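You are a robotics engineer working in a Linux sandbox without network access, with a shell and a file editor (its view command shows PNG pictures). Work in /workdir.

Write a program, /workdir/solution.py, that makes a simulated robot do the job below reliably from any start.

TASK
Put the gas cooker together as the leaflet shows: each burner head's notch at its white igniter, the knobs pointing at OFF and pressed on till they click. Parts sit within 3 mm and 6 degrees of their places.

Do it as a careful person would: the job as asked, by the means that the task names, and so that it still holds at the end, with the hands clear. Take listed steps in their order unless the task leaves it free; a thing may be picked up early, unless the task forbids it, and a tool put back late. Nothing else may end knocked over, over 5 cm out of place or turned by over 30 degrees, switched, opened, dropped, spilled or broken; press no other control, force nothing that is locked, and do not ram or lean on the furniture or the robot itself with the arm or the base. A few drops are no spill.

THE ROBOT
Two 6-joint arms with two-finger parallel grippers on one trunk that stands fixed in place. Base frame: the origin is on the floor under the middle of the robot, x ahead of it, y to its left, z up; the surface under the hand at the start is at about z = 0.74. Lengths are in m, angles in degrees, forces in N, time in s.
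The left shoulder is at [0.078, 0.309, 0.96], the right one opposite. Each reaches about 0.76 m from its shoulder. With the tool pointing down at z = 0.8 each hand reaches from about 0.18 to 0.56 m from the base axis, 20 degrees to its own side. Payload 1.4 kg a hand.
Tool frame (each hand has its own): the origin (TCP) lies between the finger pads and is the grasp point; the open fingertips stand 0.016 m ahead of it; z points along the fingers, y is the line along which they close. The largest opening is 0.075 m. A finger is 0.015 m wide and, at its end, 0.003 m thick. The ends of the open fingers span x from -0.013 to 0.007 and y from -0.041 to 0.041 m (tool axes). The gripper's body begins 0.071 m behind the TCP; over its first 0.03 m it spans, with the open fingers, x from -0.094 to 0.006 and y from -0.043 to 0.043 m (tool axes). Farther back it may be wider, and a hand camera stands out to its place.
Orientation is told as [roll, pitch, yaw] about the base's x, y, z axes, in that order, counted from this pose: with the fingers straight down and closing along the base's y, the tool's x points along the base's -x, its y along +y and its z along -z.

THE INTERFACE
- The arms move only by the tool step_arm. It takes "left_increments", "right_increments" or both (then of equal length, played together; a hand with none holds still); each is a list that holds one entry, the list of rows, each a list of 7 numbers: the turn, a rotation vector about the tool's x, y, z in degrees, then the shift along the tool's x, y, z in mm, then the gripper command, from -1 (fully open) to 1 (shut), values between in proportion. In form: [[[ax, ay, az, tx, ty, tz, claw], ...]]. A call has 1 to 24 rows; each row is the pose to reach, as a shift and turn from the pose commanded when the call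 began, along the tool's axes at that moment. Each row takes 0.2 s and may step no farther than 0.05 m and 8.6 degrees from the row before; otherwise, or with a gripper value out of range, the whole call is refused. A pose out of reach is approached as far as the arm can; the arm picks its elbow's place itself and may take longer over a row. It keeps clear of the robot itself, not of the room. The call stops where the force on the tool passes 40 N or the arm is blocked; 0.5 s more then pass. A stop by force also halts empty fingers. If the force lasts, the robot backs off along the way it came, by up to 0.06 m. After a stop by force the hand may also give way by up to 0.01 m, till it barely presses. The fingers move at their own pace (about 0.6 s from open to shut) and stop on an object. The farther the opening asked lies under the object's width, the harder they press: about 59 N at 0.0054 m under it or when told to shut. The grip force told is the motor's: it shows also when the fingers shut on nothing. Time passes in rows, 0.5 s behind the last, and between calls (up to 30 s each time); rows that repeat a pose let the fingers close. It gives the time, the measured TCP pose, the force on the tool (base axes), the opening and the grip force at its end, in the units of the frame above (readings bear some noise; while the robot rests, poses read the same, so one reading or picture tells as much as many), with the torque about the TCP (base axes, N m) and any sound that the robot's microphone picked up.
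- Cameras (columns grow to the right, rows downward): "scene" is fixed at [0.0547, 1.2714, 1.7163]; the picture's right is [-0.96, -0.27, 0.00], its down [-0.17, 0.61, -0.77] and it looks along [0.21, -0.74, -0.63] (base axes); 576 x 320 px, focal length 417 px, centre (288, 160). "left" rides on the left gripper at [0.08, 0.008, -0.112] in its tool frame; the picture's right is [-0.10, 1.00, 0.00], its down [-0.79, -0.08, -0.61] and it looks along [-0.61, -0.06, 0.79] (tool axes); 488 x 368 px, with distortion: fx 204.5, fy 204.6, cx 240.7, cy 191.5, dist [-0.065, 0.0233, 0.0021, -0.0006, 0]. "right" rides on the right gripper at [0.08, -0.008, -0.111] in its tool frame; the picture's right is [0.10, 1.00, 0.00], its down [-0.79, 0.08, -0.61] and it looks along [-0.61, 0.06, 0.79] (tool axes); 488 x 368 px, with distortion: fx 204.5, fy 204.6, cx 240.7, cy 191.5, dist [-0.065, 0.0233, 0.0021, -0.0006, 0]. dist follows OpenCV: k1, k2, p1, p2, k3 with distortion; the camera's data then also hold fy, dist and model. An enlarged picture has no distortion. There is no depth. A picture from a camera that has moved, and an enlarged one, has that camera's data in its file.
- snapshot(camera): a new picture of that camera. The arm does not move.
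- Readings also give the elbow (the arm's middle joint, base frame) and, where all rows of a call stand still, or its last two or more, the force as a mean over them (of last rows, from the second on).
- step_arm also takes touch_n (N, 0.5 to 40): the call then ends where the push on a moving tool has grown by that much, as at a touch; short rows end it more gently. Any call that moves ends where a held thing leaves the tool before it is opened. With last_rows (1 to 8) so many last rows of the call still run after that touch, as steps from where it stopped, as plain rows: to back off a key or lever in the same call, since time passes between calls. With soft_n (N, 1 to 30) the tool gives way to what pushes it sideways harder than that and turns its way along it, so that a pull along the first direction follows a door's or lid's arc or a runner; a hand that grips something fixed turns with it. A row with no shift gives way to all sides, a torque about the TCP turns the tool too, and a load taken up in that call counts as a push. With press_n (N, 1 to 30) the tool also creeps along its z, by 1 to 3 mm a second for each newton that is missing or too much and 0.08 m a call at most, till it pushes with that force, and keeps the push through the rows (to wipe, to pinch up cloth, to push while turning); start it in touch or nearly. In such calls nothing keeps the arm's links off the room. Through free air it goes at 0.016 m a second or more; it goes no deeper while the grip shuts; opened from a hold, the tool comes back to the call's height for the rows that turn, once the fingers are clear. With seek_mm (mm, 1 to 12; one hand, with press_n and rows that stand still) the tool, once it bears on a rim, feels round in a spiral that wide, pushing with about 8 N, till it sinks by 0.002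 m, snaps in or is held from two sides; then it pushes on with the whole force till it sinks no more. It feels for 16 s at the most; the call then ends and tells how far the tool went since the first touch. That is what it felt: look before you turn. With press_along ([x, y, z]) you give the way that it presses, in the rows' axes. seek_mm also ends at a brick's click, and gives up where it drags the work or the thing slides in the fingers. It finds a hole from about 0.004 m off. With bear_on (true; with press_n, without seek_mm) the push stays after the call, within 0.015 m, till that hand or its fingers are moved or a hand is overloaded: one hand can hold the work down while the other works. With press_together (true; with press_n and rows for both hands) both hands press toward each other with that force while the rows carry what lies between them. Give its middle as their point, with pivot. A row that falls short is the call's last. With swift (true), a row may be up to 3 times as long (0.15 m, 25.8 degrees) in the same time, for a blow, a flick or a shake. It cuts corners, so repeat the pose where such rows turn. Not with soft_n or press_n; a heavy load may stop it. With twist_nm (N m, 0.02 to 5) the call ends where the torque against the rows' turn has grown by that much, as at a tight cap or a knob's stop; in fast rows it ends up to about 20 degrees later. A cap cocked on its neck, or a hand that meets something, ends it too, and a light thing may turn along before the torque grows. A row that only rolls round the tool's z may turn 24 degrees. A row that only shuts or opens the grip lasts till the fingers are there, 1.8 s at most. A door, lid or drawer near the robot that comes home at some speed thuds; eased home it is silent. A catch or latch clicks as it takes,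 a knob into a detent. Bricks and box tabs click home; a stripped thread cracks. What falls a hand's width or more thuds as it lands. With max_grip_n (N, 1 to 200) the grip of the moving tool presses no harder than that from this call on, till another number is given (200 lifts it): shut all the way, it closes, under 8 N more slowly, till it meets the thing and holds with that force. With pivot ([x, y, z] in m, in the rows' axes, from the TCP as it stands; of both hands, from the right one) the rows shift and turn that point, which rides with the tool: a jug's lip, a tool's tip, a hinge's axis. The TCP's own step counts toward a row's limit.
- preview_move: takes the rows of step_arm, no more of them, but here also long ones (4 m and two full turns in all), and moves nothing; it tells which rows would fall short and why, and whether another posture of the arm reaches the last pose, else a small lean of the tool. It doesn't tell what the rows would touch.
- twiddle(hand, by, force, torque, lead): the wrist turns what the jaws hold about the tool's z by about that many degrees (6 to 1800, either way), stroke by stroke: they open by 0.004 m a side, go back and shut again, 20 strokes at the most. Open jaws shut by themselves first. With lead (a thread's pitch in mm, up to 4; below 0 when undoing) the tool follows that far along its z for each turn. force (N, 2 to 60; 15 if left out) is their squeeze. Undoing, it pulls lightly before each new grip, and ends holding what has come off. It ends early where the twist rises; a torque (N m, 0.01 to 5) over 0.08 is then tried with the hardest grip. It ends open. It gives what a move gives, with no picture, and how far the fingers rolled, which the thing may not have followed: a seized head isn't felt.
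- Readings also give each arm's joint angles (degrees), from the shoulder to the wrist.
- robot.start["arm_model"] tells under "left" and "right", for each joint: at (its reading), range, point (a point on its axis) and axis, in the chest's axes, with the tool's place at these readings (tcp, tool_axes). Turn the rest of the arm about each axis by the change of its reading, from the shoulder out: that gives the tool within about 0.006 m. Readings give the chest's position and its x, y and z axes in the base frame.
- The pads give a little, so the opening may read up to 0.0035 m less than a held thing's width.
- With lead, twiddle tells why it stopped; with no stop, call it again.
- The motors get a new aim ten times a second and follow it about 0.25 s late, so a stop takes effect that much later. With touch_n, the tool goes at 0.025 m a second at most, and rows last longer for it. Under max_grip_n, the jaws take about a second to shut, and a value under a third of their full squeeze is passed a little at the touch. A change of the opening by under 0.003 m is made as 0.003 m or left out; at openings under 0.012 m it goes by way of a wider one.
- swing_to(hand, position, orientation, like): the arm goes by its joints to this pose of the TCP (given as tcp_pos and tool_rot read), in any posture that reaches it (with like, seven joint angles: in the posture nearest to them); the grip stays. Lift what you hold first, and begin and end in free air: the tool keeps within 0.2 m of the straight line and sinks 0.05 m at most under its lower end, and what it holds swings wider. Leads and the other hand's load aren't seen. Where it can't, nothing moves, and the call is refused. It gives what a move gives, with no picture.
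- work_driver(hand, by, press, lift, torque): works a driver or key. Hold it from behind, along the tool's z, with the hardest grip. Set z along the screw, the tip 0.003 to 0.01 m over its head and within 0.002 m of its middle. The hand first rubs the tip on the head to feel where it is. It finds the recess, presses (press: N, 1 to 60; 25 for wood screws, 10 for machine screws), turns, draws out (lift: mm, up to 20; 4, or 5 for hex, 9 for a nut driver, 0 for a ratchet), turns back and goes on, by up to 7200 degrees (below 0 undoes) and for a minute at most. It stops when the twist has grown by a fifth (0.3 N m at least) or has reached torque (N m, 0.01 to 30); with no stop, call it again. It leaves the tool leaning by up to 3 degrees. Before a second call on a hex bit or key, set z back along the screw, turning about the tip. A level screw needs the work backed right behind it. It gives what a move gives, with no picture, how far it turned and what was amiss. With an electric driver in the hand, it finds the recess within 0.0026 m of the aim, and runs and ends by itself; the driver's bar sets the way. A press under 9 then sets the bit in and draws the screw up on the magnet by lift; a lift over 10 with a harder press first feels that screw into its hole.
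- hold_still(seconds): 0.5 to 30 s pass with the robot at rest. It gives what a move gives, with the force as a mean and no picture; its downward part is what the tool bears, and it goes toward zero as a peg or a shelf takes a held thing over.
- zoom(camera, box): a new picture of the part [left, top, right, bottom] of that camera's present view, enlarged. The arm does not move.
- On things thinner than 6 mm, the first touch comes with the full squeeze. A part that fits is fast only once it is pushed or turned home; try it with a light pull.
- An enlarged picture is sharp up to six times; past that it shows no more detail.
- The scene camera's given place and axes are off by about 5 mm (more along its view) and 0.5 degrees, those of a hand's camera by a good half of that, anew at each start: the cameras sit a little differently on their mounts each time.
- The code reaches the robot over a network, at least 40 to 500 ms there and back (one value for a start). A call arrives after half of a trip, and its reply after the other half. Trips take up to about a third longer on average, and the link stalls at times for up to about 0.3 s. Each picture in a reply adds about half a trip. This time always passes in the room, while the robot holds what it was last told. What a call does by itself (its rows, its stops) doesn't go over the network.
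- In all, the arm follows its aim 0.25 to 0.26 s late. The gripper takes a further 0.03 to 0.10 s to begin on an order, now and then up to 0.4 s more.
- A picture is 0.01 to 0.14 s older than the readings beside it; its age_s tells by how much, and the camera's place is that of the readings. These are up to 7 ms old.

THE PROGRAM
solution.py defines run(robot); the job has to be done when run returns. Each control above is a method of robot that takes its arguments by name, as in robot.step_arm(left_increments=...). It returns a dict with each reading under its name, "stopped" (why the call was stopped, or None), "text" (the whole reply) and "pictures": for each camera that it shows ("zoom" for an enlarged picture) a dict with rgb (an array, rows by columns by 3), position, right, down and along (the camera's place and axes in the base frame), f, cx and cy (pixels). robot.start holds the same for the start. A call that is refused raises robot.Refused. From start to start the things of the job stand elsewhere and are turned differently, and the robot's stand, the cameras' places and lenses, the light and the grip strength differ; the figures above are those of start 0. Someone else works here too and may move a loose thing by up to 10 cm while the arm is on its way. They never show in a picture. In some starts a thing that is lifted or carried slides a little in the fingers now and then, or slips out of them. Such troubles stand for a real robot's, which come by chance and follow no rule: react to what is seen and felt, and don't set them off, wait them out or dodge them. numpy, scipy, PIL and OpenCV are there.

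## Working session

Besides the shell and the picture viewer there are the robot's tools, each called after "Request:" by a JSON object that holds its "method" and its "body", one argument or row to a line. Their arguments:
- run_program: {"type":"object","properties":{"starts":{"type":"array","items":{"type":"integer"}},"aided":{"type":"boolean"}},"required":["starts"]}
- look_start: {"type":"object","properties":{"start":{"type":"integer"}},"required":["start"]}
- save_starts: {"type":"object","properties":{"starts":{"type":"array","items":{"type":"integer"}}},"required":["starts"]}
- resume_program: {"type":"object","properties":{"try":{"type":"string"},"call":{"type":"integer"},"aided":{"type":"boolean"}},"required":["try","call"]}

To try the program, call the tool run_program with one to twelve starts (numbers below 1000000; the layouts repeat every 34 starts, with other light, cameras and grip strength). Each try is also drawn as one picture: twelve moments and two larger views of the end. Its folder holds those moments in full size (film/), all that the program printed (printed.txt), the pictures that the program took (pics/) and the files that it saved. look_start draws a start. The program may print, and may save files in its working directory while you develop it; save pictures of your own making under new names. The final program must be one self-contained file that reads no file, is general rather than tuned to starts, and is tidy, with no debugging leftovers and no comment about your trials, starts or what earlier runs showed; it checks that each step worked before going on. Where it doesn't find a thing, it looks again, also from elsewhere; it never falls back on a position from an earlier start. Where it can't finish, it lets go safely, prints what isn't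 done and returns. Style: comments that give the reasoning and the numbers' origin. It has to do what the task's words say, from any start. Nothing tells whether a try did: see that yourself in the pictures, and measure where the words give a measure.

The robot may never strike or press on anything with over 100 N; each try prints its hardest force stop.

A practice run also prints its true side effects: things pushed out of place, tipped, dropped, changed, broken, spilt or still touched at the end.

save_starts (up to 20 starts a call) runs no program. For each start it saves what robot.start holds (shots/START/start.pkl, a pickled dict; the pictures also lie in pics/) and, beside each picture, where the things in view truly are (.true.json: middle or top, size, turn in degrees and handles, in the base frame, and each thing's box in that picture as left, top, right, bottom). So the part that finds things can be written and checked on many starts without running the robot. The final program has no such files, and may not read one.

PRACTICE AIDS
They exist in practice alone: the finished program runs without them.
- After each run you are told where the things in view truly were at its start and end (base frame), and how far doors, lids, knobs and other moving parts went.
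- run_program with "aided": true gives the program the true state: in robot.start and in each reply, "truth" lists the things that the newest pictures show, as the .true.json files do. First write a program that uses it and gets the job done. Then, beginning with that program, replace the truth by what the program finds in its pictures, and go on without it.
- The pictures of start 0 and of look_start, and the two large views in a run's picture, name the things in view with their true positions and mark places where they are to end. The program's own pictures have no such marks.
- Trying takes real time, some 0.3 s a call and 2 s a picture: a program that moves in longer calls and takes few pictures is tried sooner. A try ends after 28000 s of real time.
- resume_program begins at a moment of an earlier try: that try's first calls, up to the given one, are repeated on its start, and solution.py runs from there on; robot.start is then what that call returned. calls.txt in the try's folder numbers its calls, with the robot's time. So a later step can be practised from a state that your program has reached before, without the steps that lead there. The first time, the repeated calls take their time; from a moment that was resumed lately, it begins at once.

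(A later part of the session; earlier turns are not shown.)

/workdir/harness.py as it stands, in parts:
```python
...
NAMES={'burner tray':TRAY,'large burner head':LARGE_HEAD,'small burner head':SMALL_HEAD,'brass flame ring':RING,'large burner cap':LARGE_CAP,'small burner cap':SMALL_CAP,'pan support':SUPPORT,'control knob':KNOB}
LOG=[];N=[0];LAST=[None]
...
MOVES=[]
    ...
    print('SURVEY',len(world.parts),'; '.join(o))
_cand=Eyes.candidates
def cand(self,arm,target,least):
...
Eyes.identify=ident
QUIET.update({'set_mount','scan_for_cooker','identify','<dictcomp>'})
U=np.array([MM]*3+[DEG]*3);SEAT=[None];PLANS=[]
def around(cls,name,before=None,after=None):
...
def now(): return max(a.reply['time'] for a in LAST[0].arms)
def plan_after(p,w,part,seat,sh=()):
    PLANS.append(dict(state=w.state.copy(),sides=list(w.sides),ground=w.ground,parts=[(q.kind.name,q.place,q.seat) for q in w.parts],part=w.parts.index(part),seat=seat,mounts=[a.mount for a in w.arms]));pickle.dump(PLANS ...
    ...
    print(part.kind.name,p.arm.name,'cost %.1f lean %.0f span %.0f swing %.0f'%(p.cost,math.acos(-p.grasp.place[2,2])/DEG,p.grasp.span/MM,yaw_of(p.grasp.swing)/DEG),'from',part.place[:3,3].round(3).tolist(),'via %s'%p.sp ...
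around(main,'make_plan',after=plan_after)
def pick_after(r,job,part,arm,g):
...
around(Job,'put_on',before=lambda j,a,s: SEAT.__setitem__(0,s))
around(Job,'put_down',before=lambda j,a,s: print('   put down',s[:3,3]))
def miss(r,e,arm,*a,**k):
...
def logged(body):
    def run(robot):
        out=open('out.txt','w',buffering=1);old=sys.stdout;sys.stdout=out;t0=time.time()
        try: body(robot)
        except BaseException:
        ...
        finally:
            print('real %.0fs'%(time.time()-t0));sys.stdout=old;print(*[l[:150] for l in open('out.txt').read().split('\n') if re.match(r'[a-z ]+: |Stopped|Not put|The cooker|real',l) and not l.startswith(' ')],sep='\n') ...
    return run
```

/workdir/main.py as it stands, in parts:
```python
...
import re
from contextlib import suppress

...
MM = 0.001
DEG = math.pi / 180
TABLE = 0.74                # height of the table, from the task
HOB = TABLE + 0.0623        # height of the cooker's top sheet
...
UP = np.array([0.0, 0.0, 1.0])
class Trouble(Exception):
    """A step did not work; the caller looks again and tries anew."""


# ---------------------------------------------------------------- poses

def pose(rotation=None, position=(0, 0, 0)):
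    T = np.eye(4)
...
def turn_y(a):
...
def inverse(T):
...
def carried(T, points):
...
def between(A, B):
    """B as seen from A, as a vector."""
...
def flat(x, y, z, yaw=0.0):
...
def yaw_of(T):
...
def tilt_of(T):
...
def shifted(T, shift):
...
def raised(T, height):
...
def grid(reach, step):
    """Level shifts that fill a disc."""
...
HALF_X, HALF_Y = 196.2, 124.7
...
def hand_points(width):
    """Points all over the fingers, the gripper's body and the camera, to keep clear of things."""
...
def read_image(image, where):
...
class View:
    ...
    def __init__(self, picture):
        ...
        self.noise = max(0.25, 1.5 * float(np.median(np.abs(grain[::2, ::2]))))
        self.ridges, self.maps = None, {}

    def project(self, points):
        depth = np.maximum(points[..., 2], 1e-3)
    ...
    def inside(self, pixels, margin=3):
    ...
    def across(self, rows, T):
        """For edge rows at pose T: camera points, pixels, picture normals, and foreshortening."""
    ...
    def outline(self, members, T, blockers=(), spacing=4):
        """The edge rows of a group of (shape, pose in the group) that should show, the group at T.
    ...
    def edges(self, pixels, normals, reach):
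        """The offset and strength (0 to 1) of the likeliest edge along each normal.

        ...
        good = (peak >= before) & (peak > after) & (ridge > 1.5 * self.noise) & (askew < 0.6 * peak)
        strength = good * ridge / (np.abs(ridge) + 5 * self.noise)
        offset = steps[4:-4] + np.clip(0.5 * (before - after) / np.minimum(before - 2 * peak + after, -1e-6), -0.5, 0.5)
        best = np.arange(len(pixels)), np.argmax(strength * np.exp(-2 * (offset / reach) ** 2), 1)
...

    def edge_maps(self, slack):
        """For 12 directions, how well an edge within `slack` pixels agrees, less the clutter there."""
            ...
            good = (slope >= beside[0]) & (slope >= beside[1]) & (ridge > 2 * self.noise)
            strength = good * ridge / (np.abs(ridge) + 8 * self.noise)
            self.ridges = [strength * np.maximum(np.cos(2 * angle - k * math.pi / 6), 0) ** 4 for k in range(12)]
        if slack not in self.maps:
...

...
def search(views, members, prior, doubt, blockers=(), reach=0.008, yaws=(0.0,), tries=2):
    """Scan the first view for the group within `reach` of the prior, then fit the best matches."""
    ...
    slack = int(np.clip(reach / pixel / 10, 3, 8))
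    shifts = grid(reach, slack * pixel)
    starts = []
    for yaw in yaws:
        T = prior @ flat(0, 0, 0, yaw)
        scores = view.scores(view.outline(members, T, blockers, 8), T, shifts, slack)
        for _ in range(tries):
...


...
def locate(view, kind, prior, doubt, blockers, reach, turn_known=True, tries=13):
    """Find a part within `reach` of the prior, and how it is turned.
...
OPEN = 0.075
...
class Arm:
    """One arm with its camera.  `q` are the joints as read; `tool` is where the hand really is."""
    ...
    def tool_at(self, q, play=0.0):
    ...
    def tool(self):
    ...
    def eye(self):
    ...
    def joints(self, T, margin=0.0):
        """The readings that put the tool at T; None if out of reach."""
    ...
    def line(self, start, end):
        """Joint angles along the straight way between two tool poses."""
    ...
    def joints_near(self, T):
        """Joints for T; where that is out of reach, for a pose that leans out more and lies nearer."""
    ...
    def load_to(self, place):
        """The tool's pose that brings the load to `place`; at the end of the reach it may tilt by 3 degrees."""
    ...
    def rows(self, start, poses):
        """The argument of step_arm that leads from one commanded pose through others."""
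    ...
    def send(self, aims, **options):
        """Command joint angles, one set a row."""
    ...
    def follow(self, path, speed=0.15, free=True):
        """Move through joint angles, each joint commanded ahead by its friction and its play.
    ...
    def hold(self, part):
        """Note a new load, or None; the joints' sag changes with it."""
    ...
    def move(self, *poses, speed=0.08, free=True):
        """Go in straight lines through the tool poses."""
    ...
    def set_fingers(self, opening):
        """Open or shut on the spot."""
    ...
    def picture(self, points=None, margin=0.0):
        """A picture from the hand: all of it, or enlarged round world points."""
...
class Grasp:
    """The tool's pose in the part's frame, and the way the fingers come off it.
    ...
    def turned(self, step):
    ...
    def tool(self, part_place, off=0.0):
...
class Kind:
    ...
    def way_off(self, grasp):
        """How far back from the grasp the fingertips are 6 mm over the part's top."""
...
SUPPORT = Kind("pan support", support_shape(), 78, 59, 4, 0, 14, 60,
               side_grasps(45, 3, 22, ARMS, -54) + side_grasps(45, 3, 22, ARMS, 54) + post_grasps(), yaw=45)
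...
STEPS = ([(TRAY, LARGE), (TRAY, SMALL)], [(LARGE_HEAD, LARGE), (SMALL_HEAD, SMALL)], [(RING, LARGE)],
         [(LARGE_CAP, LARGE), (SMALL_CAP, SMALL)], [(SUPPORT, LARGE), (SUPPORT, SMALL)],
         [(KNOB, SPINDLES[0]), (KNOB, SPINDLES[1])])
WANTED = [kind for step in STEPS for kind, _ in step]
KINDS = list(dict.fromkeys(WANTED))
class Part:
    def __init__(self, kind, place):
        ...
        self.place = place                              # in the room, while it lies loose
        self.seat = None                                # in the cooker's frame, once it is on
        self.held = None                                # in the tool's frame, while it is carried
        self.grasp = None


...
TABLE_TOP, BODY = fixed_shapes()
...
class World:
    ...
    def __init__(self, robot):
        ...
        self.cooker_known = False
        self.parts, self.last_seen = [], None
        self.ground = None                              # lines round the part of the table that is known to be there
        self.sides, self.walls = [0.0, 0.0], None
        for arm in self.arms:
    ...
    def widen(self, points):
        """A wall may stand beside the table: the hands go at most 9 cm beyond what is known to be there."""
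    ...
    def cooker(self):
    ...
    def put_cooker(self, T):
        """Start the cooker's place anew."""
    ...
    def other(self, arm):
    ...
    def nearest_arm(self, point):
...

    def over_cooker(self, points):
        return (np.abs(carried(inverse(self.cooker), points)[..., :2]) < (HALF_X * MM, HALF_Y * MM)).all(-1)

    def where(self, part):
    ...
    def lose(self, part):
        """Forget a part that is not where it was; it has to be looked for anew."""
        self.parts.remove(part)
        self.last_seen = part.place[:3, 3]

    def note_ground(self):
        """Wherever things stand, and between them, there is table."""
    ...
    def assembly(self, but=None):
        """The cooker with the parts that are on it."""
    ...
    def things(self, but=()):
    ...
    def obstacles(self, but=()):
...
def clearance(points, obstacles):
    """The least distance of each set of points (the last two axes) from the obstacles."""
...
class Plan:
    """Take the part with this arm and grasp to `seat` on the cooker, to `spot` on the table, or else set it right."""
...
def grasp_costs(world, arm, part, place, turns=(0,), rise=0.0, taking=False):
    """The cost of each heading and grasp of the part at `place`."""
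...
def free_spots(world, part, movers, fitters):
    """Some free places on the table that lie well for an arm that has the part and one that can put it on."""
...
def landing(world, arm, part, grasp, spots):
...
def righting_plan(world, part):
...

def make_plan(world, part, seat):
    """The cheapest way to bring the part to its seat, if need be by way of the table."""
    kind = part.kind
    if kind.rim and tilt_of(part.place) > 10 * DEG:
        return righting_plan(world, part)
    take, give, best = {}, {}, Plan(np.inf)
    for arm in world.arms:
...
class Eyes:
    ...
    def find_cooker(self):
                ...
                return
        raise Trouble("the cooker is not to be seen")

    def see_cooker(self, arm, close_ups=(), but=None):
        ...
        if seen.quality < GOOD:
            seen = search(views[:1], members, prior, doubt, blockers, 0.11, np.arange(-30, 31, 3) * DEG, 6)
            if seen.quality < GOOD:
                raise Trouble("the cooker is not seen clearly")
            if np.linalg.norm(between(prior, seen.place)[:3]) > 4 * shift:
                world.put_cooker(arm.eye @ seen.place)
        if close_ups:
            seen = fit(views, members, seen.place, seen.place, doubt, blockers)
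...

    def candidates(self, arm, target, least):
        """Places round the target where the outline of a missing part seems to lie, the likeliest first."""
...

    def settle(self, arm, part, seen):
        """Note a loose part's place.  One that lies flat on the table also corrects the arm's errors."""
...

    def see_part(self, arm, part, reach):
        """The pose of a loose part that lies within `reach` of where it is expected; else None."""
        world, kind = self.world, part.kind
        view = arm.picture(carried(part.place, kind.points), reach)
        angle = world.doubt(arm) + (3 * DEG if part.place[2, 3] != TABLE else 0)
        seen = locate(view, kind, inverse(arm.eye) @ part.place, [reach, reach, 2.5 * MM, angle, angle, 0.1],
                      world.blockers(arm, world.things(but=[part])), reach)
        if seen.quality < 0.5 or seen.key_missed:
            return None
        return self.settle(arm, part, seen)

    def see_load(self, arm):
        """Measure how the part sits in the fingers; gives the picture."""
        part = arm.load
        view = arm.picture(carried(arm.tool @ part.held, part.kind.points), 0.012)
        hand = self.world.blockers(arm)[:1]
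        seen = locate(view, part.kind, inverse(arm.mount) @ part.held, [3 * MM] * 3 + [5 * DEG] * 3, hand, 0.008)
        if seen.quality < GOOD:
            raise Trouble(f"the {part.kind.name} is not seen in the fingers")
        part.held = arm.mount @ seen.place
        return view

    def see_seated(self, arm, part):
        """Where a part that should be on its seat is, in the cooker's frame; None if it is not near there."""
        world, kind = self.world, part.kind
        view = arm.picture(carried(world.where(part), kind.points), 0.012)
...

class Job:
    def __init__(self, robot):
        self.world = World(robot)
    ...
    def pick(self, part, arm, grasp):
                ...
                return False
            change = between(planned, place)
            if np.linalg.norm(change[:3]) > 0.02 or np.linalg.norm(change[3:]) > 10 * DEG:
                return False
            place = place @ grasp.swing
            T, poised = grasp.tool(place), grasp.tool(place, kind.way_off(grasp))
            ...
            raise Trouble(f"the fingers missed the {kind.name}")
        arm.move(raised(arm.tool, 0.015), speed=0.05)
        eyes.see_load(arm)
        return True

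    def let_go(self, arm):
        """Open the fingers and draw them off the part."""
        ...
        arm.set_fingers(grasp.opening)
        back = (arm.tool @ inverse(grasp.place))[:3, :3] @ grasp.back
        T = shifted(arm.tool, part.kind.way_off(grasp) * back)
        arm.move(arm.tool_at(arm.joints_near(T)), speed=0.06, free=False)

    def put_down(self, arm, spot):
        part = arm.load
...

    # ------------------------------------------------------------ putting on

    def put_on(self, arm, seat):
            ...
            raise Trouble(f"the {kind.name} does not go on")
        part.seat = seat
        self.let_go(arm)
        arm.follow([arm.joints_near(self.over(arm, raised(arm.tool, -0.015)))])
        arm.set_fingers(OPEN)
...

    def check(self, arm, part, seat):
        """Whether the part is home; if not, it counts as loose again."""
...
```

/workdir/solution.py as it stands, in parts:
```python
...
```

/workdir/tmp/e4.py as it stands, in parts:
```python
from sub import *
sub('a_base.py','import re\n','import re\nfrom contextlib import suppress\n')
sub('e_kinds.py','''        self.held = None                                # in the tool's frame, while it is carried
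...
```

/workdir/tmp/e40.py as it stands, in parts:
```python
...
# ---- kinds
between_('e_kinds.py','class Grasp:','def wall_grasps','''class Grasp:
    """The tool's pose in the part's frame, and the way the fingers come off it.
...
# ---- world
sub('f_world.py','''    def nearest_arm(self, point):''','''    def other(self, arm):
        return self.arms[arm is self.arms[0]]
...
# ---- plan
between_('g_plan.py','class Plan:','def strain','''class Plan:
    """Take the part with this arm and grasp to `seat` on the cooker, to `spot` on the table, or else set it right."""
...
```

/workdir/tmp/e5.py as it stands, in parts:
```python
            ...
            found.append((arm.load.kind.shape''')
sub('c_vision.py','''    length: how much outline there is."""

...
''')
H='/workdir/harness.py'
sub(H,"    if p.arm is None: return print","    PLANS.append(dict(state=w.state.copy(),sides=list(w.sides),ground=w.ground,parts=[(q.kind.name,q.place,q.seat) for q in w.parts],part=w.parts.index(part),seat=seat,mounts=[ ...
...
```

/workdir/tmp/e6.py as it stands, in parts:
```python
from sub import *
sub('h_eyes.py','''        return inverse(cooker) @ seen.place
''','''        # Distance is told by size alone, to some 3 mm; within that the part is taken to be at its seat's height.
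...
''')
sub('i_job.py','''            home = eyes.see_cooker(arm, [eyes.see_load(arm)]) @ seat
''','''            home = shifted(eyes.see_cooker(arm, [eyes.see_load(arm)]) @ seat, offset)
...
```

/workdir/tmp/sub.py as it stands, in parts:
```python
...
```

```bash
cd /workdir && cat > tmp/e41.py <<'E'
from sub import *
sub('a_base.py','''    """A step did not work; the caller looks again and tries anew."""
''','''    """A step did not work; the caller looks again and tries anew."""


class Stuck(Exception):
    """There is no way to go on."""
''')
sub('a_base.py','from contextlib import suppress','from contextlib import contextmanager, suppress')
# ---- vision
sub('c_vision.py','''        self.ridges, self.maps = None, {}

    def project''','''        self.fresh = np.ones(self.image.shape[:2], np.float32)  # 0 where an edge is accounted for
        self.ridges, self.maps = None, {}

    def project''')
sub('c_vision.py','''        strength = good * ridge / (np.abs(ridge) + 5 * self.noise)
''','''        strength = good * ridge / (np.abs(ridge) + 5 * self.noise) * read_image(self.fresh, line[:, 4:-4])
''')
sub('c_vision.py','''            strength = good * ridge / (np.abs(ridge) + 8 * self.noise)
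''','''            strength = good * ridge / (np.abs(ridge) + 8 * self.noise) * self.fresh
''')
sub('c_vision.py','''    def edge_maps(self, slack):''','''    def strike(self, members, T):
        """Let the edges that lie within a millimetre of a known group's outline count no more."""
        points, pixels, normals, _ = self.across(self.outline(members, T, spacing=1.5), T)
        offset, strength = self.edges(pixels, normals, max(2, MM * self.focal[0] / points[:, 2].mean()))
        for x, y in (pixels + offset[:, None] * normals)[strength > 0.1]:
            cv2.circle(self.fresh, (round(x), round(y)), 2, 0, -1)
        self.ridges, self.maps = None, {}

    def edge_maps(self, slack):''')
sub('c_vision.py','''    shifts = grid(reach, slack * pixel)
    starts = []
''','''    shifts = grid(reach, slack * pixel)
    if abs(view.told[2, :3] @ prior[:3, 2]) < 0.9:      # what lies on its side is still sought on the level
        shifts = shifts @ view.told[:3, :3] @ prior[:3, :3]
    starts = []
''')
# ---- world
sub('f_world.py','''        self.parts, self.last_seen = [], None
''','''        self.parts, self.last_seen = [], None
        self.shaken = False                             # whether something may have hit the parts that are on
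''')
sub('f_world.py','''        self.last_seen = part.place[:3, 3]
''','''        self.last_seen = part.place[:3, 3]
        self.shaken |= self.over_cooker(self.last_seen, part.kind.radius)
''')
sub('f_world.py','''    def over_cooker(self, points):
        return (np.abs(carried(inverse(self.cooker), points)[..., :2]) < (HALF_X * MM, HALF_Y * MM)).all(-1)
''','''    def over_cooker(self, points, margin=0.0):
        return (np.abs(carried(inverse(self.cooker), points)[..., :2]) - margin < (HALF_X * MM, HALF_Y * MM)).all(-1)

    def loose(self):
        return [p for p in self.parts if p.seat is None and p.held is None]
''')
# ---- plan
sub('g_plan.py','''def make_plan(world, part, seat):
    """The cheapest way to bring the part to its seat, if need be by way of the table."""
    kind = part.kind
    if kind.rim and tilt_of(part.place) > 10 * DEG:
        return righting_plan(world, part)
''','''def clearing_plan(world, part):
    """Take a part that lies on the cooker, or leans on something, to a free place on the table."""
    best = Plan(np.inf)
    for arm in world.arms:
        spots = free_spots(world, part, [arm], [arm])[:3]
        costs = grasp_costs(world, arm, part, part.place, taking=True)
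        for v, step in enumerate(costs.argmin(0)):
            if costs[step, v] < best.cost:
                grasp = part.kind.grasps[v].turned(step)
                cost = costs[step, v] + landing(world, arm, part, grasp, spots)[0] - grasp.cost
                best = min(best, Plan(cost, arm, grasp), key=lambda plan: plan.cost)
    return best


def make_plan(world, part, seat):
    """The cheapest way to bring the part to its seat, if need be by way of the table."""
    kind = part.kind
    if kind.rim and tilt_of(part.place) > 10 * DEG:
        return righting_plan(world, part)
    if seat is None:
        return clearing_plan(world, part)
''')
# ---- eyes
sub('h_eyes.py','''            seen = search(views[:1], members, prior, doubt, blockers, 0.11, np.arange(-30, 31, 3) * DEG, 6)
            if seen.quality < GOOD:
                raise Trouble("the cooker is not seen clearly")
            if np.linalg.norm(between(prior, seen.place)[:3]) > 4 * shift:
                world.put_cooker(arm.eye @ seen.place)
''','''            moved = search(views[:1], members, prior, doubt, blockers, 0.11, np.arange(-30, 31, 3) * DEG, 6)
            if moved.quality > GOOD:
                seen = moved
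                if np.linalg.norm(between(prior, seen.place)[:3]) > 4 * shift:
                    world.put_cooker(arm.eye @ seen.place)
            elif seen.quality < 0.35:                   # a grazing view shows less, but it is where it was
                raise Trouble("the cooker is not seen clearly")
''')
sub('h_eyes.py','raise Trouble("the cooker is not to be seen")','raise Stuck("the cooker is not to be seen")')
between_('h_eyes.py','    def candidates(','    def settle(','''    def look_for_new(self, arm, points, margin=0.0):
        """A picture round the points; once all parts were found, without the edges of the known things."""
        world, angle = self.world, self.world.doubt(arm)
        view = arm.picture(points, margin)
        if world.ground is not None:
            groups = [(world.assembly(), world.cooker)] + [(p.kind.members, p.place) for p in world.loose()]
            sightings = [search([view], members, inverse(arm.eye) @ T, [5 * MM] * 3 + [angle] * 3,
                                world.blockers(arm), 0.01) for members, T in groups]
            for (members, _), seen in zip(groups, sightings):
                if seen.quality > 0.3:
                    view.strike(members, seen.place)
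        return view

    def candidates(self, arm, target, least):
        """Places round the target where the outline of a missing part seems to lie, the likeliest first.

        At first the parts stand on the table; one that has fallen may lie anyhow, also on the cooker.
        Each place comes with the poses that match best there."""
        world, fallen = self.world, self.world.ground is not None
        view = self.look_for_new(arm, target + grid(0.12, 0.06))
        back, slack, found = inverse(arm.eye), 3 + fallen, []
        for kind in self.missing():
            attitudes = kind.attitudes() if fallen else [np.eye(4)]
            for level in (TABLE, HOB + 0.003, HOB + 0.025) if fallen else (TABLE,):
                middle = np.r_[target[:2], level]
                T = back @ pose(position=middle)
                shifts = grid(0.22, slack * np.linalg.norm(T[:3, 3]) / view.focal[0])
                shifts = shifts[view.inside(view.project(carried(T, shifts)))
                                & (world.over_cooker(middle + shifts) == (level > TABLE))]
                for p in () if fallen else world.parts:
                    distance = np.linalg.norm((middle + shifts - p.place[:3, 3])[:, :2], axis=1)
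                    shifts = shifts[distance > 0.8 * (p.kind.radius + kind.radius)]
                if not len(shifts):
                    continue
                outlines = [view.outline([(kind.shape, lying)], T, (), 3 + 60 * kind.radius) for lying in attitudes]
                scores = np.array([view.scores(rows[rows[:, 7] == 0], T, shifts, slack) for rows in outlines])
                while scores.max() > least:
                    score, best = scores.max(), shifts[scores.max(0).argmax()]
                    close = np.linalg.norm(shifts - best, axis=1) < kind.radius
                    ranks = np.argsort(-scores[:, close].max(1))[:6 * fallen]
                    poses = [shifted(attitudes[k], middle + shifts[close][scores[k, close].argmax()]) for k in ranks]
                    found.append((score, kind, middle + best, poses))
                    scores[:, close] = 0
        return sorted(found, key=lambda c: -c[0])

    def identify(self, arm, guess, where, poses):
        """Look closely at a candidate and add the part that it proves to be."""
        world, angle, back = self.world, self.world.doubt(arm), inverse(arm.eye)
        view = self.look_for_new(arm, where + guess.points, 0.025)
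        blockers = world.blockers(arm, world.things())
        trials = [(kind, pose(position=where), [0.01, 0.01, 3 * MM, angle, angle, 0.1], 3)
                  for kind in KINDS if 0.6 < kind.radius / guess.radius < 1.7]
        trials += [(guess, T, [8 * MM] * 3 + [10 * DEG] * 3, 1) for T in poses]
        sightings = [(kind, locate(view, kind, back @ T, doubt, blockers, 0.018, False, tries))
                     for kind, T, doubt, tries in trials]
        # A plain outline also fits a richer one, so the length of what matches decides.
        kind, seen = max(sightings, key=lambda s: s[1].length * (s[1].quality - 0.5))
        if seen.quality > 0.63 and kind in self.missing():
            part = Part(kind, arm.eye @ seen.place)
            self.settle(arm, part, seen)
            world.parts.append(part)
            world.widen(carried(part.place, kind.points))

    def survey(self, near):
        """Look over the table and the cooker, beginning `near` a point, till no part is missing."""
        world = self.world
        targets = [np.array([x, y, TABLE]) for x in (0.28, 0.48, 0.68) for y in (-0.25, 0.03, 0.31, 0.59)]
        if world.ground is None:
            targets.sort(key=lambda t: np.linalg.norm(t - near) + world.over_cooker(t))
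        else:
            targets = sorted([near, *targets], key=lambda t: np.linalg.norm((t - near)[:2]))
            targets = [np.array([*t[:2], HOB if world.over_cooker(t) else TABLE]) for t in targets]
        for swivel, shift, least in ((0, 0, 0.13), (0.4, (0.07, 0.1, 0), 0.08), (-0.4, (-0.07, -0.1, 0), 0.08)):
            for target in targets:
                arm, tried = world.nearest_arm(target + shift), []
                try:
                    self.face(arm, target + shift, swivel=swivel)
                except Trouble:
                    continue
                known = len(world.parts)
                for _, kind, where, poses in self.candidates(arm, target + shift, least):
                    taken = [(p.place[:3, 3], 0.8 * (p.kind.radius + kind.radius)) for p in world.parts[known:]]
                    taken += [(at, 0.02) for other, at in tried if 0.6 < kind.radius / other.radius < 1.7]
                    if len(tried) < 10 and kind in self.missing() and all(
                            np.linalg.norm(where - at) > room for at, room in taken):
                        tried.append((kind, where))
                        self.identify(arm, kind, where, poses)
                if not self.missing():
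                    return
        raise Stuck("these parts are not to be seen: " + ", ".join(kind.name for kind in self.missing()))

''')
between_('h_eyes.py','    def see_part(','    def see_seated(','''    def see_part(self, arm, part, reach):
        """The pose of a loose part that lies within `reach` of where it is expected; else None."""
        world, kind, angle = self.world, part.kind, self.world.doubt(arm)
        view = arm.picture(carried(part.place, kind.points), reach)
        standing = part.place[2, 3] == TABLE
        doubt = [reach, reach, 2.5 * MM, angle, angle, 0.1] if standing else [6 * MM] * 3 + [4 * DEG] * 3
        seen = locate(view, kind, inverse(arm.eye) @ part.place, doubt,
                      world.blockers(arm, world.things(but=[part])), reach)
        if seen.quality < 0.5 or (standing and seen.key_missed):
            return None
        return self.settle(arm, part, seen)

    def see_load(self, arm):
        """Measure how the part sits in the fingers; gives the picture."""
        world, part = self.world, arm.load
        view = arm.picture(carried(arm.tool @ part.held, part.kind.points), 0.012)
        posts = [thing for thing in world.things() if thing[0] is SUPPORT.shape]
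        seen = locate(view, part.kind, inverse(arm.mount) @ part.held, [3 * MM] * 3 + [5 * DEG] * 3,
                      world.blockers(arm, posts)[:-1], 0.008)
        if seen.quality < GOOD:
            raise Trouble(f"the {part.kind.name} is not seen in the fingers")
        part.held = arm.mount @ seen.place
        return view

''')
# ---- job
sub('i_job.py','''class Job:
''','''@contextmanager
def shunning(arm, T):
    """If the work at this tool pose goes wrong, the next plan avoids it.  A slip says nothing against it."""
    try:
        yield
    except Trouble as trouble:
        if "left the tool" not in str(trouble):
            arm.shunned.append(T)
        raise


class Job:
''')
sub('i_job.py','''            change = between(planned, place)
            if np.linalg.norm(change[:3]) > 0.02 or np.linalg.norm(change[3:]) > 10 * DEG:
                return False
''','''            if grasp.back is None and place[:3, 2] @ planned[:3, 2] > math.cos(10 * DEG):
                # The hand keeps its attitude over a tumbled part, as it has little room there.
                place = shifted(planned, carried(place - planned, kind.rim * UP))
            change = between(planned, place)
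            if np.linalg.norm(change[:3]) > 0.02 or np.linalg.norm(change[3:]) > 10 * DEG:
                return False
''')
sub('i_job.py','''        arm.move(raised(arm.tool, 0.015), speed=0.05)
        eyes.see_load(arm)
        return True
''','''        arm.move(raised(arm.tool, 0.015), speed=0.05)
        with suppress(Trouble):                         # it is measured again before it is put anywhere
            eyes.see_load(arm)
        return True
''')
between_('i_job.py',"        back = (arm.tool @ inverse(grasp.place))","        arm.move(arm.tool_at(arm.joints_near(T)), speed=0.06",'''        T = grasp.tool(arm.tool @ inverse(grasp.place), part.kind.way_off(grasp))
''')
between_('i_job.py','    def put_down(','    # ------------------------------------------------------------ putting on','''    def put_down(self, arm, spot=None):
        """Set the part down on the table, at this pose or else where it comes handy."""
        world, part = self.world, arm.load
        if spot is None:
            spots = free_spots(world, part, [arm], [arm])[:3] + [part.place[:3, 3]] * int(part.place[2, 3] == TABLE)
            grasp = Grasp(inverse(part.held), part.grasp.back, 0, part.grasp.span, part.grasp.opening)
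            _, spot = landing(world, arm, part, grasp, spots)
            if spot is None:
                raise Trouble(f"there is no place to put the {part.kind.name} down")
        travel(world, arm, raised(spot, 0.02) @ inverse(part.held))
        with suppress(Trouble):                         # the table needs no exact aim
            self.eyes.see_load(arm)
        arm.move(arm.load_to(raised(spot, -3 * MM)), speed=0.04, free=False)
        self.let_go(arm)
        part.place = spot
        if tilt_of(spot) > DEG:                         # it topples from there
            world.lose(part)

    def recover(self, arm):
        """After a mishap: put down what the fingers still hold, or note that it has fallen."""
        part = arm.load
        if part is None:
            return
        arm.set_fingers(0)
        if arm.width > MM:
            return self.put_down(arm)
        part.place, part.held = arm.tool @ part.held, None
        arm.hold(None)
        self.world.lose(part)

''')
between_('i_job.py','    def check(',None,'''    def check(self, arm, part, last_look=True):
        """Whether the part is home; if it is not at the last look, it counts as loose again."""
        world, seat = self.world, part.seat
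        found = self.eyes.see_seated(arm, part)
        if found is not None:
            miss = between(part.home, found)
            # The task allows 3 mm and 6 degrees; the rest is left for the measurement's error.
            if np.linalg.norm(miss[:3]) < 2.6 * MM and tilt_of(found) < 2.5 * DEG and abs(miss[5]) < 4.5 * DEG:
                part.seat = part.home @ flat(*miss[:2] * 0.7, 0, miss[5])
                return True
        if last_look:
            part.place, part.seat = world.cooker @ (seat if found is None else found), None
            if found is None:
                world.lose(part)
        return False

    def inspect(self):
        """Look once more at the parts that lie on top, which a hand or a falling part may have touched."""
        world = self.world
        seated = [p for p in world.parts if p.seat is not None]
        for part in sorted(seated, key=lambda p: world.where(p)[1, 3]):
            place = world.where(part)[:3, 3]
            covers = [p for p in seated if p.seat is not None and p.kind is not SUPPORT and
                      KINDS.index(p.kind) > KINDS.index(part.kind) and np.linalg.norm((world.where(p)[:3, 3] - place)[:2]) < 0.01]
            for swivel in () if covers else (0, 0.5, -0.5):
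                arm = world.nearest_arm(place)
                with suppress(Trouble):                 # not every view is within reach
                    self.eyes.face(arm, place, HOB + 0.11, swivel)
                    if self.check(arm, part, swivel < 0):
                        break
        world.shaken = False

    # ------------------------------------------------------------ the whole

    def open_seats(self):
        """The seats that are still empty, in the leaflet's order, and within a step from left to right."""
        world, seats = self.world, []
        for step in STEPS:
            jobs = [(kind, flat(x * MM, y * MM, kind.seated, kind.yaw)) for kind, (x, y) in step]
            seats += sorted(jobs, key=lambda job: -(world.cooker @ job[1])[1, 3])
        return [(kind, seat) for kind, seat in seats if not any(
            p.kind is kind and p.seat is not None and np.linalg.norm((p.seat - seat)[:3, 3]) < 0.01 for p in world.parts)]

    def carry(self, part, seat):
        """Bring the part one stage nearer to its seat or, without one, off the cooker."""
        world = self.world
        plan = make_plan(world, part, seat)
        arm, grasp = plan.arm, plan.grasp
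        if arm is None:
            raise Stuck(f"neither hand can get at the {part.kind.name}")
        with shunning(arm, grasp.tool(part.place @ grasp.swing)):
            if not self.pick(part, arm, grasp):
                return
        if plan.seat is None:
            return self.put_down(arm, plan.spot)
        with shunning(arm, grasp.tool(world.cooker @ plan.seat)):
            self.put_on(arm, plan.seat)
            if not self.check(arm, part):
                raise Trouble(f"the {part.kind.name} is not on its seat")
        for arm in world.arms:
            arm.shunned.clear()

    def advance(self):
        """Do what is next; False when nothing is left to do."""
        world = self.world
        for arm in world.arms:
            self.recover(arm)
        if self.eyes.missing():
            self.eyes.survey(world.last_seen)
        strays = [p for p in world.loose() if world.over_cooker(p.place[:3, 3])]
        if strays:
            self.carry(max(strays, key=lambda p: p.place[2, 3]), None)
        elif world.shaken or not self.open_seats():
            self.inspect()
        else:
            kind, seat = self.open_seats()[0]
            # The left one of two like parts goes to the left seat, which is served first.
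            self.carry(max((p for p in world.loose() if p.kind is kind), key=lambda p: p.place[1, 3]), seat)
            return True
        return bool(self.open_seats())

    def assemble(self):
        fewest, tries = len(WANTED), 0
        while tries < 16:                               # a tumbled part takes up to six stages to its seat
            try:
                if not self.advance():
                    return
            except Trouble as trouble:
                print(f"Trying anew, as {trouble}.")
            left = len(self.open_seats())
            fewest, tries = min(fewest, left), 0 if left < fewest else tries + 1
        raise Stuck("a step fails again and again")

    def finish(self):
        """Leave nothing in the fingers, and the hands clear."""
        for arm in self.world.arms:
            with suppress(Trouble):
                self.recover(arm)
            if arm.load:
                with suppress(Trouble):                 # as a last resort, straight down till it touches
                    arm.send([arm.joints_near(raised(arm.tool, -k * 0.01))
                              for k in range(1, int((arm.tool[2, 3] - TABLE) / 0.01))], touch_n=10)
                with suppress(Trouble):
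                    self.let_go(arm)
            with suppress(Trouble):
                rest(self.world, arm)


def run(robot):
    job = Job(robot)
    try:
        job.look_round()
        job.assemble()
    except (Stuck, Trouble) as trouble:
        print(f"Stopped, as {trouble}.")
    job.finish()
    left = [kind.name for kind, _ in job.open_seats()]
    print("Not put on: " + ", ".join(left) if left else "The cooker is put together.")
''')
sub('i_job.py','''        part.seat = seat
        self.let_go(arm)
''','''        part.home = part.seat = seat
        self.let_go(arm)
''')
sub('e_kinds.py','''        self.seat = None                                # in the cooker's frame, once it is on
''','''        self.home = self.seat = None                    # in the cooker's frame, once it is on: as meant, as seen
''')
E
PYTHONPATH=$PYTHONPATH:tmp python tmp/e41.py && ./build.sh && python -c "import main" && python -m pyflakes main.py 2>&1 | head
```

```text
python3.13: No module named pyflakes
```

```bash
cd /workdir && cat > tmp/e42.py <<'E'
from sub import *
H='/workdir/harness.py'
between_(H,'_cand=Eyes.candidates','QUIET.update','''CASES=[];TRUTH=[None];PIC=[None]
def freeze(world):
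    return dict(state=world.state.copy(),cov=world.covariance.copy(),sides=list(world.sides),ground=world.ground,parts=[(q.kind.name,q.place,q.seat,q.held,q.home) for q in world.parts],
        arms=[dict(q=a.q.copy(),play=a.play,mount=a.mount,width=a.width,opening=a.opening) for a in world.arms])
def true_of(kinds):
    return ['%s %s t%.0f'%(NAMES[t['name']].name,t['centre'],t.get('tilt',-1)) for t in TRUTH[0] or [] if NAMES.get(t['name']) in kinds]
_pic=Arm.picture
def pic(self,*a,**k):
    v=_pic(self,*a,**k);PIC[0]=v.pic;return v
Arm.picture=pic
_cand=Eyes.candidates
def cand(self,arm,target,least):
    fr=freeze(self.world);t0=time.process_time();r=_cand(self,arm,target,least)
    if self.world.ground is not None:
        CASES.append(dict(what='cand',world=fr,arm=arm.name,args=(target,least),pic=PIC[0],truth=TRUTH[0],n=N[0]))
        print('  tile',arm.name,target,' '.join('%s:%.2f@%.2f,%.2f,%.2f'%(c[1].name.replace(' ','_'),c[0],*c[2]) for c in r[:4]),len(r),'cpu %.0f'%(time.process_time()-t0),'TRUE',true_of(self.missing()))
    return r
Eyes.candidates=cand
_id=Eyes.identify
def ident(self,arm,guess,where,poses):
    n=len(LOG);m=len(self.world.parts);fr=freeze(self.world);_id(self,arm,guess,where,poses);new=self.world.parts[-1] if len(self.world.parts)>m else None
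    if self.world.ground is not None:
        CASES.append(dict(what='id',world=fr,arm=arm.name,args=(guess.name,where,poses),pic=PIC[0],truth=TRUTH[0],n=n+1))
        ls=sorted([l for l in LOG[n:] if l['kind']],key=lambda l:-l['quality'])[:3]
        print('    id',guess.name,where,' '.join('%d %s:%.2f/%.2f/t%.0f'%(l['n'],l['kind'].replace(' ','_'),l['quality'],l['keyed'],tilt_of(arm.eye@l['place'])/DEG) for l in ls),'->',
              '%s %s tilt %.0f'%(new.kind.name,carried(new.place,new.kind.height/2*UP).round(3).tolist(),tilt_of(new.place)/DEG) if new else None)
Eyes.identify=ident
''')
sub(H,"'identify','<dictcomp>'}","'identify','<dictcomp>','<listcomp>','look_for_new'}")
between_(H,'def plan_after','around(main,\'make_plan\'','''def plan_after(p,w,part,seat):
    PLANS.append(dict(world=freeze(w),part=w.parts.index(part),seat=seat));pickle.dump(PLANS,open('plans.pkl','wb'))
    if p.arm is None: return print(part.kind.name,'NO PLAN')
    print(part.kind.name,p.arm.name,'cost %.1f lean %.0f span %.0f swing %.0f'%(p.cost,math.acos(-p.grasp.tool(part.place)[2,2])/DEG,p.grasp.span/MM,yaw_of(p.grasp.swing)/DEG),'from',part.place[:3,3].round(3).tolist(),'tilt %.0f'%(tilt_of(part.place)/DEG),'via %s'%p.spot[:2,3] if p.spot is not None else 'ASIDE' if p.seat is None else '','t=%.0f'%now())
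''')
sub(H,"around(Job,'put_down',before=lambda j,a,s: print('   put down',s[:3,3]))","""around(Arm,'hold',before=lambda a,p: p is None and print('   release',a.load.kind.name,a.load.place[:3,3].round(3).tolist(),'tilt %.0f'%(tilt_of(a.load.place)/DEG),'lean %.0f'%(math.acos(-a.tool[2,2])/DEG)) if p is None and (a.load.seat is None) else None)
around(Job,'put_down',before=lambda j,a,s=None: SEAT.__setitem__(0,None))
around(Job,'inspect',before=lambda j: print('INSPECT t=%.0f'%now()))
DROP=dict(p=0.0);DROPPED=set();RNG=[None]
_travel=main.travel
def travel(world,arm,goal):
    # practice only: let the part go on the way, to get parts that lie anyhow
    part=arm.load
    if part and SEAT[0] is not None and sys._getframe(1).f_code.co_name=='put_on':
        key=(part.kind.name,round(SEAT[0][0,3],2));rng=RNG[0]
        if key not in DROPPED:
            DROPPED.add(key)
            if rng.random()<DROP['p']*(1 if part.kind.rim else .6):
                rest(world,world.other(arm));way=find_way(world,arm,goal)
                arm.follow(way[:max(2,int(len(way)*rng.choice([.15,.25,.5,.8,.95])))],.15)
                if part.kind.rim and rng.random()<DROP.get('tilt',.6):
                    with suppress(Trouble):
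                        T=raised(arm.tool,.02);lean=math.asin(T[2,0]);a=(rng.uniform(35,75)*DEG)*(-1 if lean<-.3 else 1 if lean>.2 else rng.choice([-1,1]))
                        for k in (1,.7,.4):
                            G=T@pose(turn_y(k*a))
                            if arm.joints(G) is not None and clearance(carried(G,hand_points(OPEN)),world.obstacles()+[(TABLE_TOP,np.eye(4))])>.01:
                                arm.follow([arm.joints(T),arm.joints(G)],.15);break
                print('   TEST DROP',(arm.tool@part.held)[:3,3].round(3).tolist(),'tilt %.0f'%(tilt_of(arm.tool@part.held)/DEG))
                arm.set_fingers(OPEN);arm.follow(arm.line(arm.tool,raised(arm.tool,.01)))
                raise Trouble('test: the held thing left the tool')
    _travel(world,arm,goal)
main.travel=travel
class Spy:
    def __init__(self,r): self._r=r
    def __getattr__(self,k):
        v=getattr(self._r,k)
        if k not in('zoom','snapshot'): return v
        def f(**a):
            r=v(**a);TRUTH[0]=r.get('truth');return r
        return f""")
sub(H,"        try: body(robot)","        RNG[0]=np.random.default_rng(int(abs(sum(robot.start['left_joint angles']))*1000)+DROP.get('seed',0))\n        try: body(Spy(robot))")
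sub(H,"pickle.dump(MOVES,open('moves.pkl','wb'))","pickle.dump(MOVES,open('moves.pkl','wb'));pickle.dump(CASES,open('cases.pkl','wb'))")
sub(H,"r'[a-z ]+: |Stopped|Not put|The cooker|real',l) and not l.startswith(' ')]","r'Trying anew, as (?!test)|Stopped|Not put|The cooker|real',l)][-6:]")
sub(H,"[l[:150] for l in","[l[:110] for l in")
E
PYTHONPATH=$PYTHONPATH:tmp python tmp/e42.py && python -c "import harness" && cp main.py solution.py
```

```text
(no output)
```

Request:
{"method": "run_program", "body": {
  "starts": [7,9]
}}

```text
start 7: the program ran to its end; ended at 729 s after 588 calls; force stops 0; side effects: none; picture: runs/022_start7/film.png
truly, at the start (base frame, m): gas cooker middle [0.556, 0.175, 0.786], turned -90.0 degrees; burner tray middle [0.412, 0.684, 0.747], turned -14.0 degrees; large burner head middle [0.33, -0.058, 0.753], turned -127.0 degrees; brass flame ring middle [0.343, 0.06, 0.747], turned -104.0 degrees; large burner cap middle [0.51, 0.454, 0.747], turned 19.0 degrees; pan support middle [0.64, 0.603, 0.77], turned -79.0 degrees; burner tray middle [0.421, -0.219, 0.747], turned 63.0 degrees; small burner head middle [0.414, 0.447, 0.753], turned 116.0 degrees; small burner cap middle [0.329, 0.136, 0.747], turned -94.0 degrees; pan support middle [0.69, -0.172, 0.77], turned -170.0 degrees; control knob middle [0.365, 0.221, 0.75], turned -100.0 degrees; control knob middle [0.326, 0.312, 0.75], turned -119.0 degrees
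truly, at the end (base frame, m): gas cooker middle [0.556, 0.175, 0.786], turned -90.0 degrees; burner tray middle [0.59, 0.289, 0.809], turned -57.0 degrees; large burner head middle [0.591, 0.288, 0.823], turned -89.0 degrees; brass flame ring middle [0.59, 0.288, 0.837], turned -74.0 degrees; large burner cap middle [0.59, 0.288, 0.846], turned 29.0 degrees; pan support middle [0.59, 0.289, 0.832], turned -179.0 degrees; burner tray middle [0.593, 0.084, 0.809], turned 84.0 degrees; small burner head middle [0.571, 0.125, 0.832], turned 96.0 degrees; small burner cap middle [0.569, 0.131, 0.819], turned 84.0 degrees; pan support middle [0.592, 0.085, 0.832], turned -179.0 degrees; control knob middle [0.466, 0.139, 0.816], turned -89.0 degrees; control knob middle [0.466, 0.231, 0.816], turned -89.0 degrees
Trying anew, as a move ended early: stopped in row 1 (left hand): the held thing left the tool; the commanded pose is now the measured one.
Trying anew, as the arm fell short.
Stopped, as neither hand can get at the small head.
Not put on: small head, small cap

start 9: the program ran to its end; ended at 463 s after 448 calls; force stops 0; side effects: none; picture: runs/022_start9/film.png
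truly, at the start (base frame, m): gas cooker middle [0.493, 0.131, 0.786], turned -90.0 degrees; burner tray middle [0.338, 0.596, 0.747], turned 105.0 degrees; large burner head middle [0.309, -0.016, 0.753], turned -128.0 degrees; brass flame ring middle [0.39, -0.147, 0.747], turned -91.0 degrees; large burner cap middle [0.442, 0.437, 0.747], turned -158.0 degrees; pan support middle [0.609, 0.488, 0.77], turned 158.0 degrees; burner tray middle [0.365, -0.29, 0.747], turned 35.0 degrees; small burner head middle [0.257, 0.349, 0.753], turned 121.0 degrees; small burner cap middle [0.257, 0.075, 0.747], turned -86.0 degrees; pan support middle [0.632, -0.249, 0.77], turned -162.0 degrees; control knob middle [0.309, 0.151, 0.75], turned -140.0 degrees; control knob middle [0.282, 0.28, 0.75], turned -17.0 degrees
truly, at the end (base frame, m): gas cooker middle [0.493, 0.131, 0.786], turned -90.0 degrees; burner tray middle [0.529, 0.244, 0.809], turned 46.0 degrees; large burner head middle [0.53, 0.244, 0.823], turned -90.0 degrees; brass flame ring middle [0.529, 0.244, 0.837], turned -41.0 degrees; large burner cap middle [0.529, 0.244, 0.846], turned 162.0 degrees; pan support middle [0.528, 0.244, 0.832], turned 90.0 degrees; burner tray middle [0.528, 0.039, 0.809], turned 155.0 degrees; small burner head middle [0.528, 0.04, 0.823], turned -91.0 degrees; small burner cap middle [0.528, 0.04, 0.837], turned -36.0 degrees; pan support middle [0.528, 0.038, 0.832], turned -90.0 degrees; control knob middle [0.403, 0.097, 0.816], turned -90.0 degrees; control knob middle [0.403, 0.189, 0.816], turned -91.0 degrees
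The cooker is put together.
```

View /workdir/runs/022_start7/film.png

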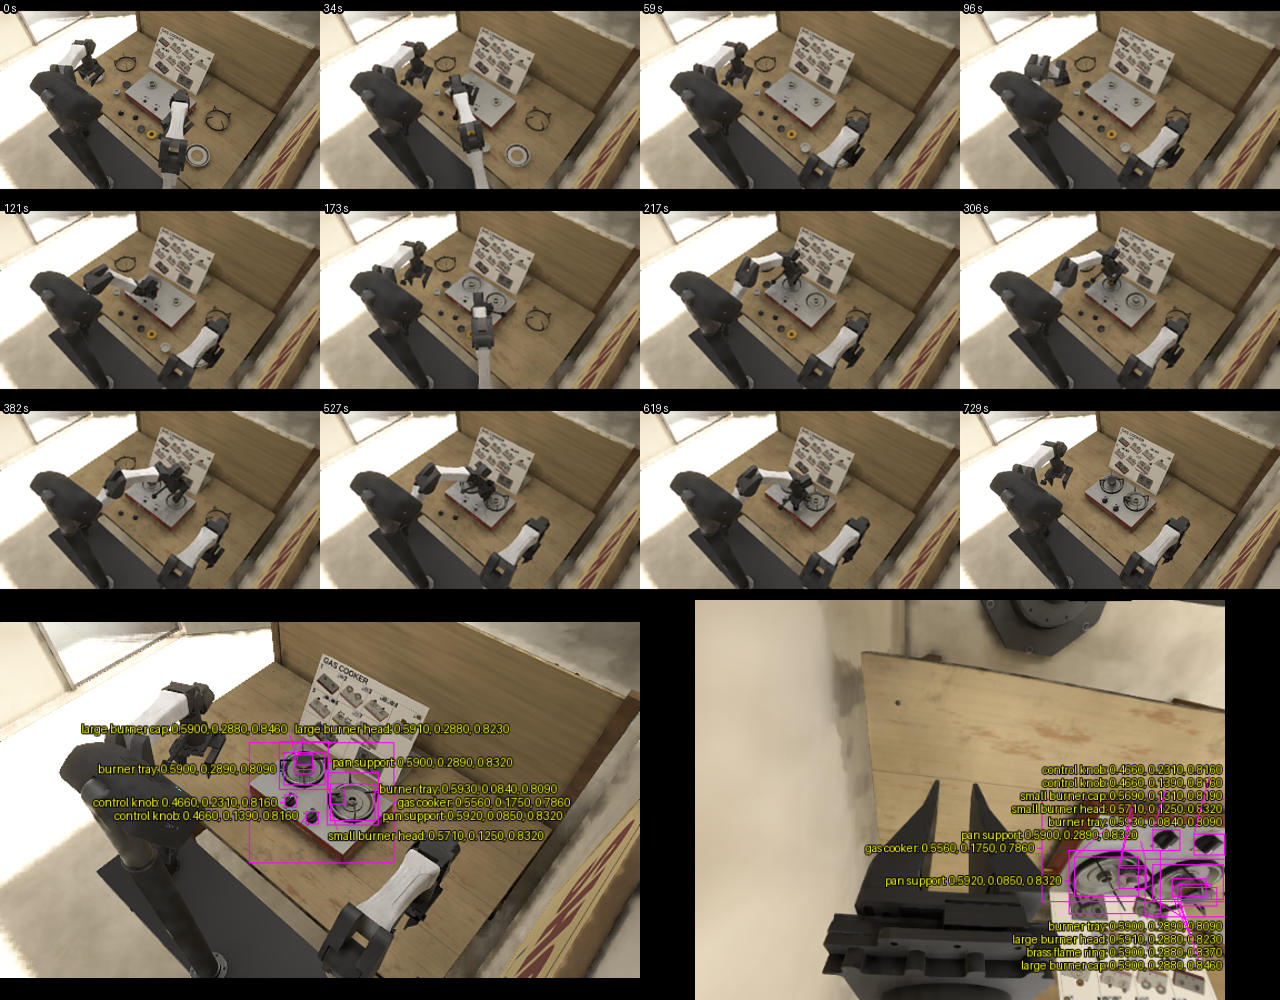

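```bash
cd /workdir && awk '{print $1,$2,substr($4,1,4)}' runs/022_start7/calls.txt | sed -n '270,400p' | paste -sd';' | cut -c1-2200; cat runs/022_start7/printed.txt
```

```text
270 326.2 step;271 326.4 zoom;272 326.8 snap;273 328.7 step;274 328.9 zoom;275 329.3 snap;276 331.0 step;277 332.1 step;278 333.1 step;279 334.2 step;280 334.4 zoom;281 334.8 snap;282 339.0 step;283 339.3 zoom;284 340.6 step;285 340.8 prev;286 342.4 step;287 342.6 zoom;288 343.9 step;289 345.7 step;290 346.9 step;291 347.1 zoom;292 348.9 step;293 349.9 swin;294 351.0 step;295 353.0 step;296 353.2 zoom;297 356.1 zoom;298 360.1 step;299 360.4 zoom;300 361.9 step;301 362.1 prev;302 363.6 step;303 363.9 zoom;304 365.2 step;305 367.0 step;306 368.1 step;307 368.4 zoom;308 371.8 step;309 372.0 zoom;310 372.4 snap;311 373.9 step;312 374.1 zoom;313 374.5 snap;314 376.4 step;315 376.6 zoom;316 377.1 snap;317 378.7 step;318 379.9 step;319 380.8 step;320 382.1 step;321 382.4 zoom;322 382.7 snap;323 388.1 step;324 388.3 zoom;325 390.1 step;326 391.8 step;327 392.0 zoom;328 393.8 step;329 395.2 step;330 396.3 step;331 396.5 zoom;332 402.4 step;333 402.6 zoom;334 403.1 snap;335 405.4 step;336 405.6 zoom;337 406.1 snap;338 407.5 step;339 407.8 zoom;340 408.2 snap;341 409.6 step;342 409.9 zoom;343 410.4 snap;344 411.8 step;345 412.0 zoom;346 412.5 snap;347 414.2 step;348 414.4 zoom;349 416.4 snap;350 418.1 step;351 418.3 zoom;352 420.5 snap;353 422.8 step;354 423.9 step;355 424.9 step;356 426.2 step;357 426.4 zoom;358 426.8 snap;359 431.2 step;360 435.2 step;361 435.4 zoom;362 437.7 step;363 439.4 step;364 439.7 zoom;365 442.1 step;366 443.5 step;367 444.6 step;368 444.8 zoom;369 449.2 step;370 449.4 zoom;371 450.3 snap;372 452.8 step;373 453.0 zoom;374 453.6 snap;375 455.4 step;376 455.6 zoom;377 456.1 snap;378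 457.8 step;379 458.0 zoom;380 458.5 snap;381 460.2 step;382 460.4 zoom;383 461.0 snap;384 463.5 step;385 463.7 zoom;386 464.2 snap;387 466.5 step;388 466.8 zoom;389 467.3 snap;390 468.2 zoom;391 468.8 snap;392 471.0 step;393 472.0 swin;394 473.2 step;395 477.6 step;396 477.9 zoom;397 479.7 step;398 481.4 step;399 482.6 step;400 486.3 step
Trying anew, as a move ended early: stopped in row 1 (left hand): the held thing left the tool; the commanded pose is now the measured one.
Trying anew, as the arm fell short.
Stopped, as neither hand can get at the small head.
Not put on: small head, small cap
```

```bash
cd /workdir && ls runs/022_start7/pics | grep png | awk -F_ '$1>=318 && $1<=440' | paste -sd' ' | sed 's/.png//g'; awk '{print $1,$2,substr($4,1,4)}' runs/022_start7/calls.txt | sed -n '400,450p' | paste -sd';'
```

```text
319_zoom 324_zoom 328_zoom 333_zoom 334_zoom 336_zoom 341_zoom 345_zoom 347_zoom 348_left 350_zoom 351_left 353_zoom 354_left 360_zoom 361_left 363_zoom 366_zoom 370_zoom 373_zoom 374_left 376_zoom 377_left 379_zoom 380_left 382_zoom 383_left 385_zoom 386_left 388_zoom 389_left 391_zoom 392_left 398_zoom 399_left 402_zoom 405_zoom 409_zoom 412_zoom 413_right 415_zoom 416_right 418_zoom 419_right 421_zoom 422_right 424_zoom 425_right 427_zoom 428_right 430_zoom 431_right 432_zoom 433_right 439_zoom
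400 486.3 step;401 491.9 step;402 493.0 step;403 493.2 zoom;404 495.0 step;405 496.5 step;406 496.7 zoom;407 498.5 step;408 499.4 step;409 500.3 step;410 501.7 step;411 502.8 step;412 503.0 zoom;413 507.1 step;414 507.3 zoom;415 507.8 snap;416 510.0 step;417 510.2 zoom;418 510.6 snap;419 512.0 step;420 512.2 zoom;421 512.7 snap;422 514.1 step;423 514.3 zoom;424 514.8 snap;425 516.3 step;426 516.5 zoom;427 517.0 snap;428 519.1 step;429 519.3 zoom;430 519.9 snap;431 522.0 step;432 522.2 zoom;433 524.3 snap;434 526.7 step;435 527.9 step;436 528.8 step;437 530.4 step;438 530.6 zoom;439 530.9 snap;440 535.7 step;441 535.9 zoom;442 537.6 step;443 539.2 step;444 539.4 zoom;445 540.7 step;446 542.0 step;447 543.1 step;448 543.4 zoom;449 546.2 step;450 546.4 zoom
```

```bash
cd /workdir && python mont.py tmp/m.png 3 0.75 runs/022_start7/pics/{412_zoom,415_zoom,418_zoom,421_zoom,424_zoom,427_zoom,430_zoom,432_zoom,413_right}.png
```

```text
(no output)
```

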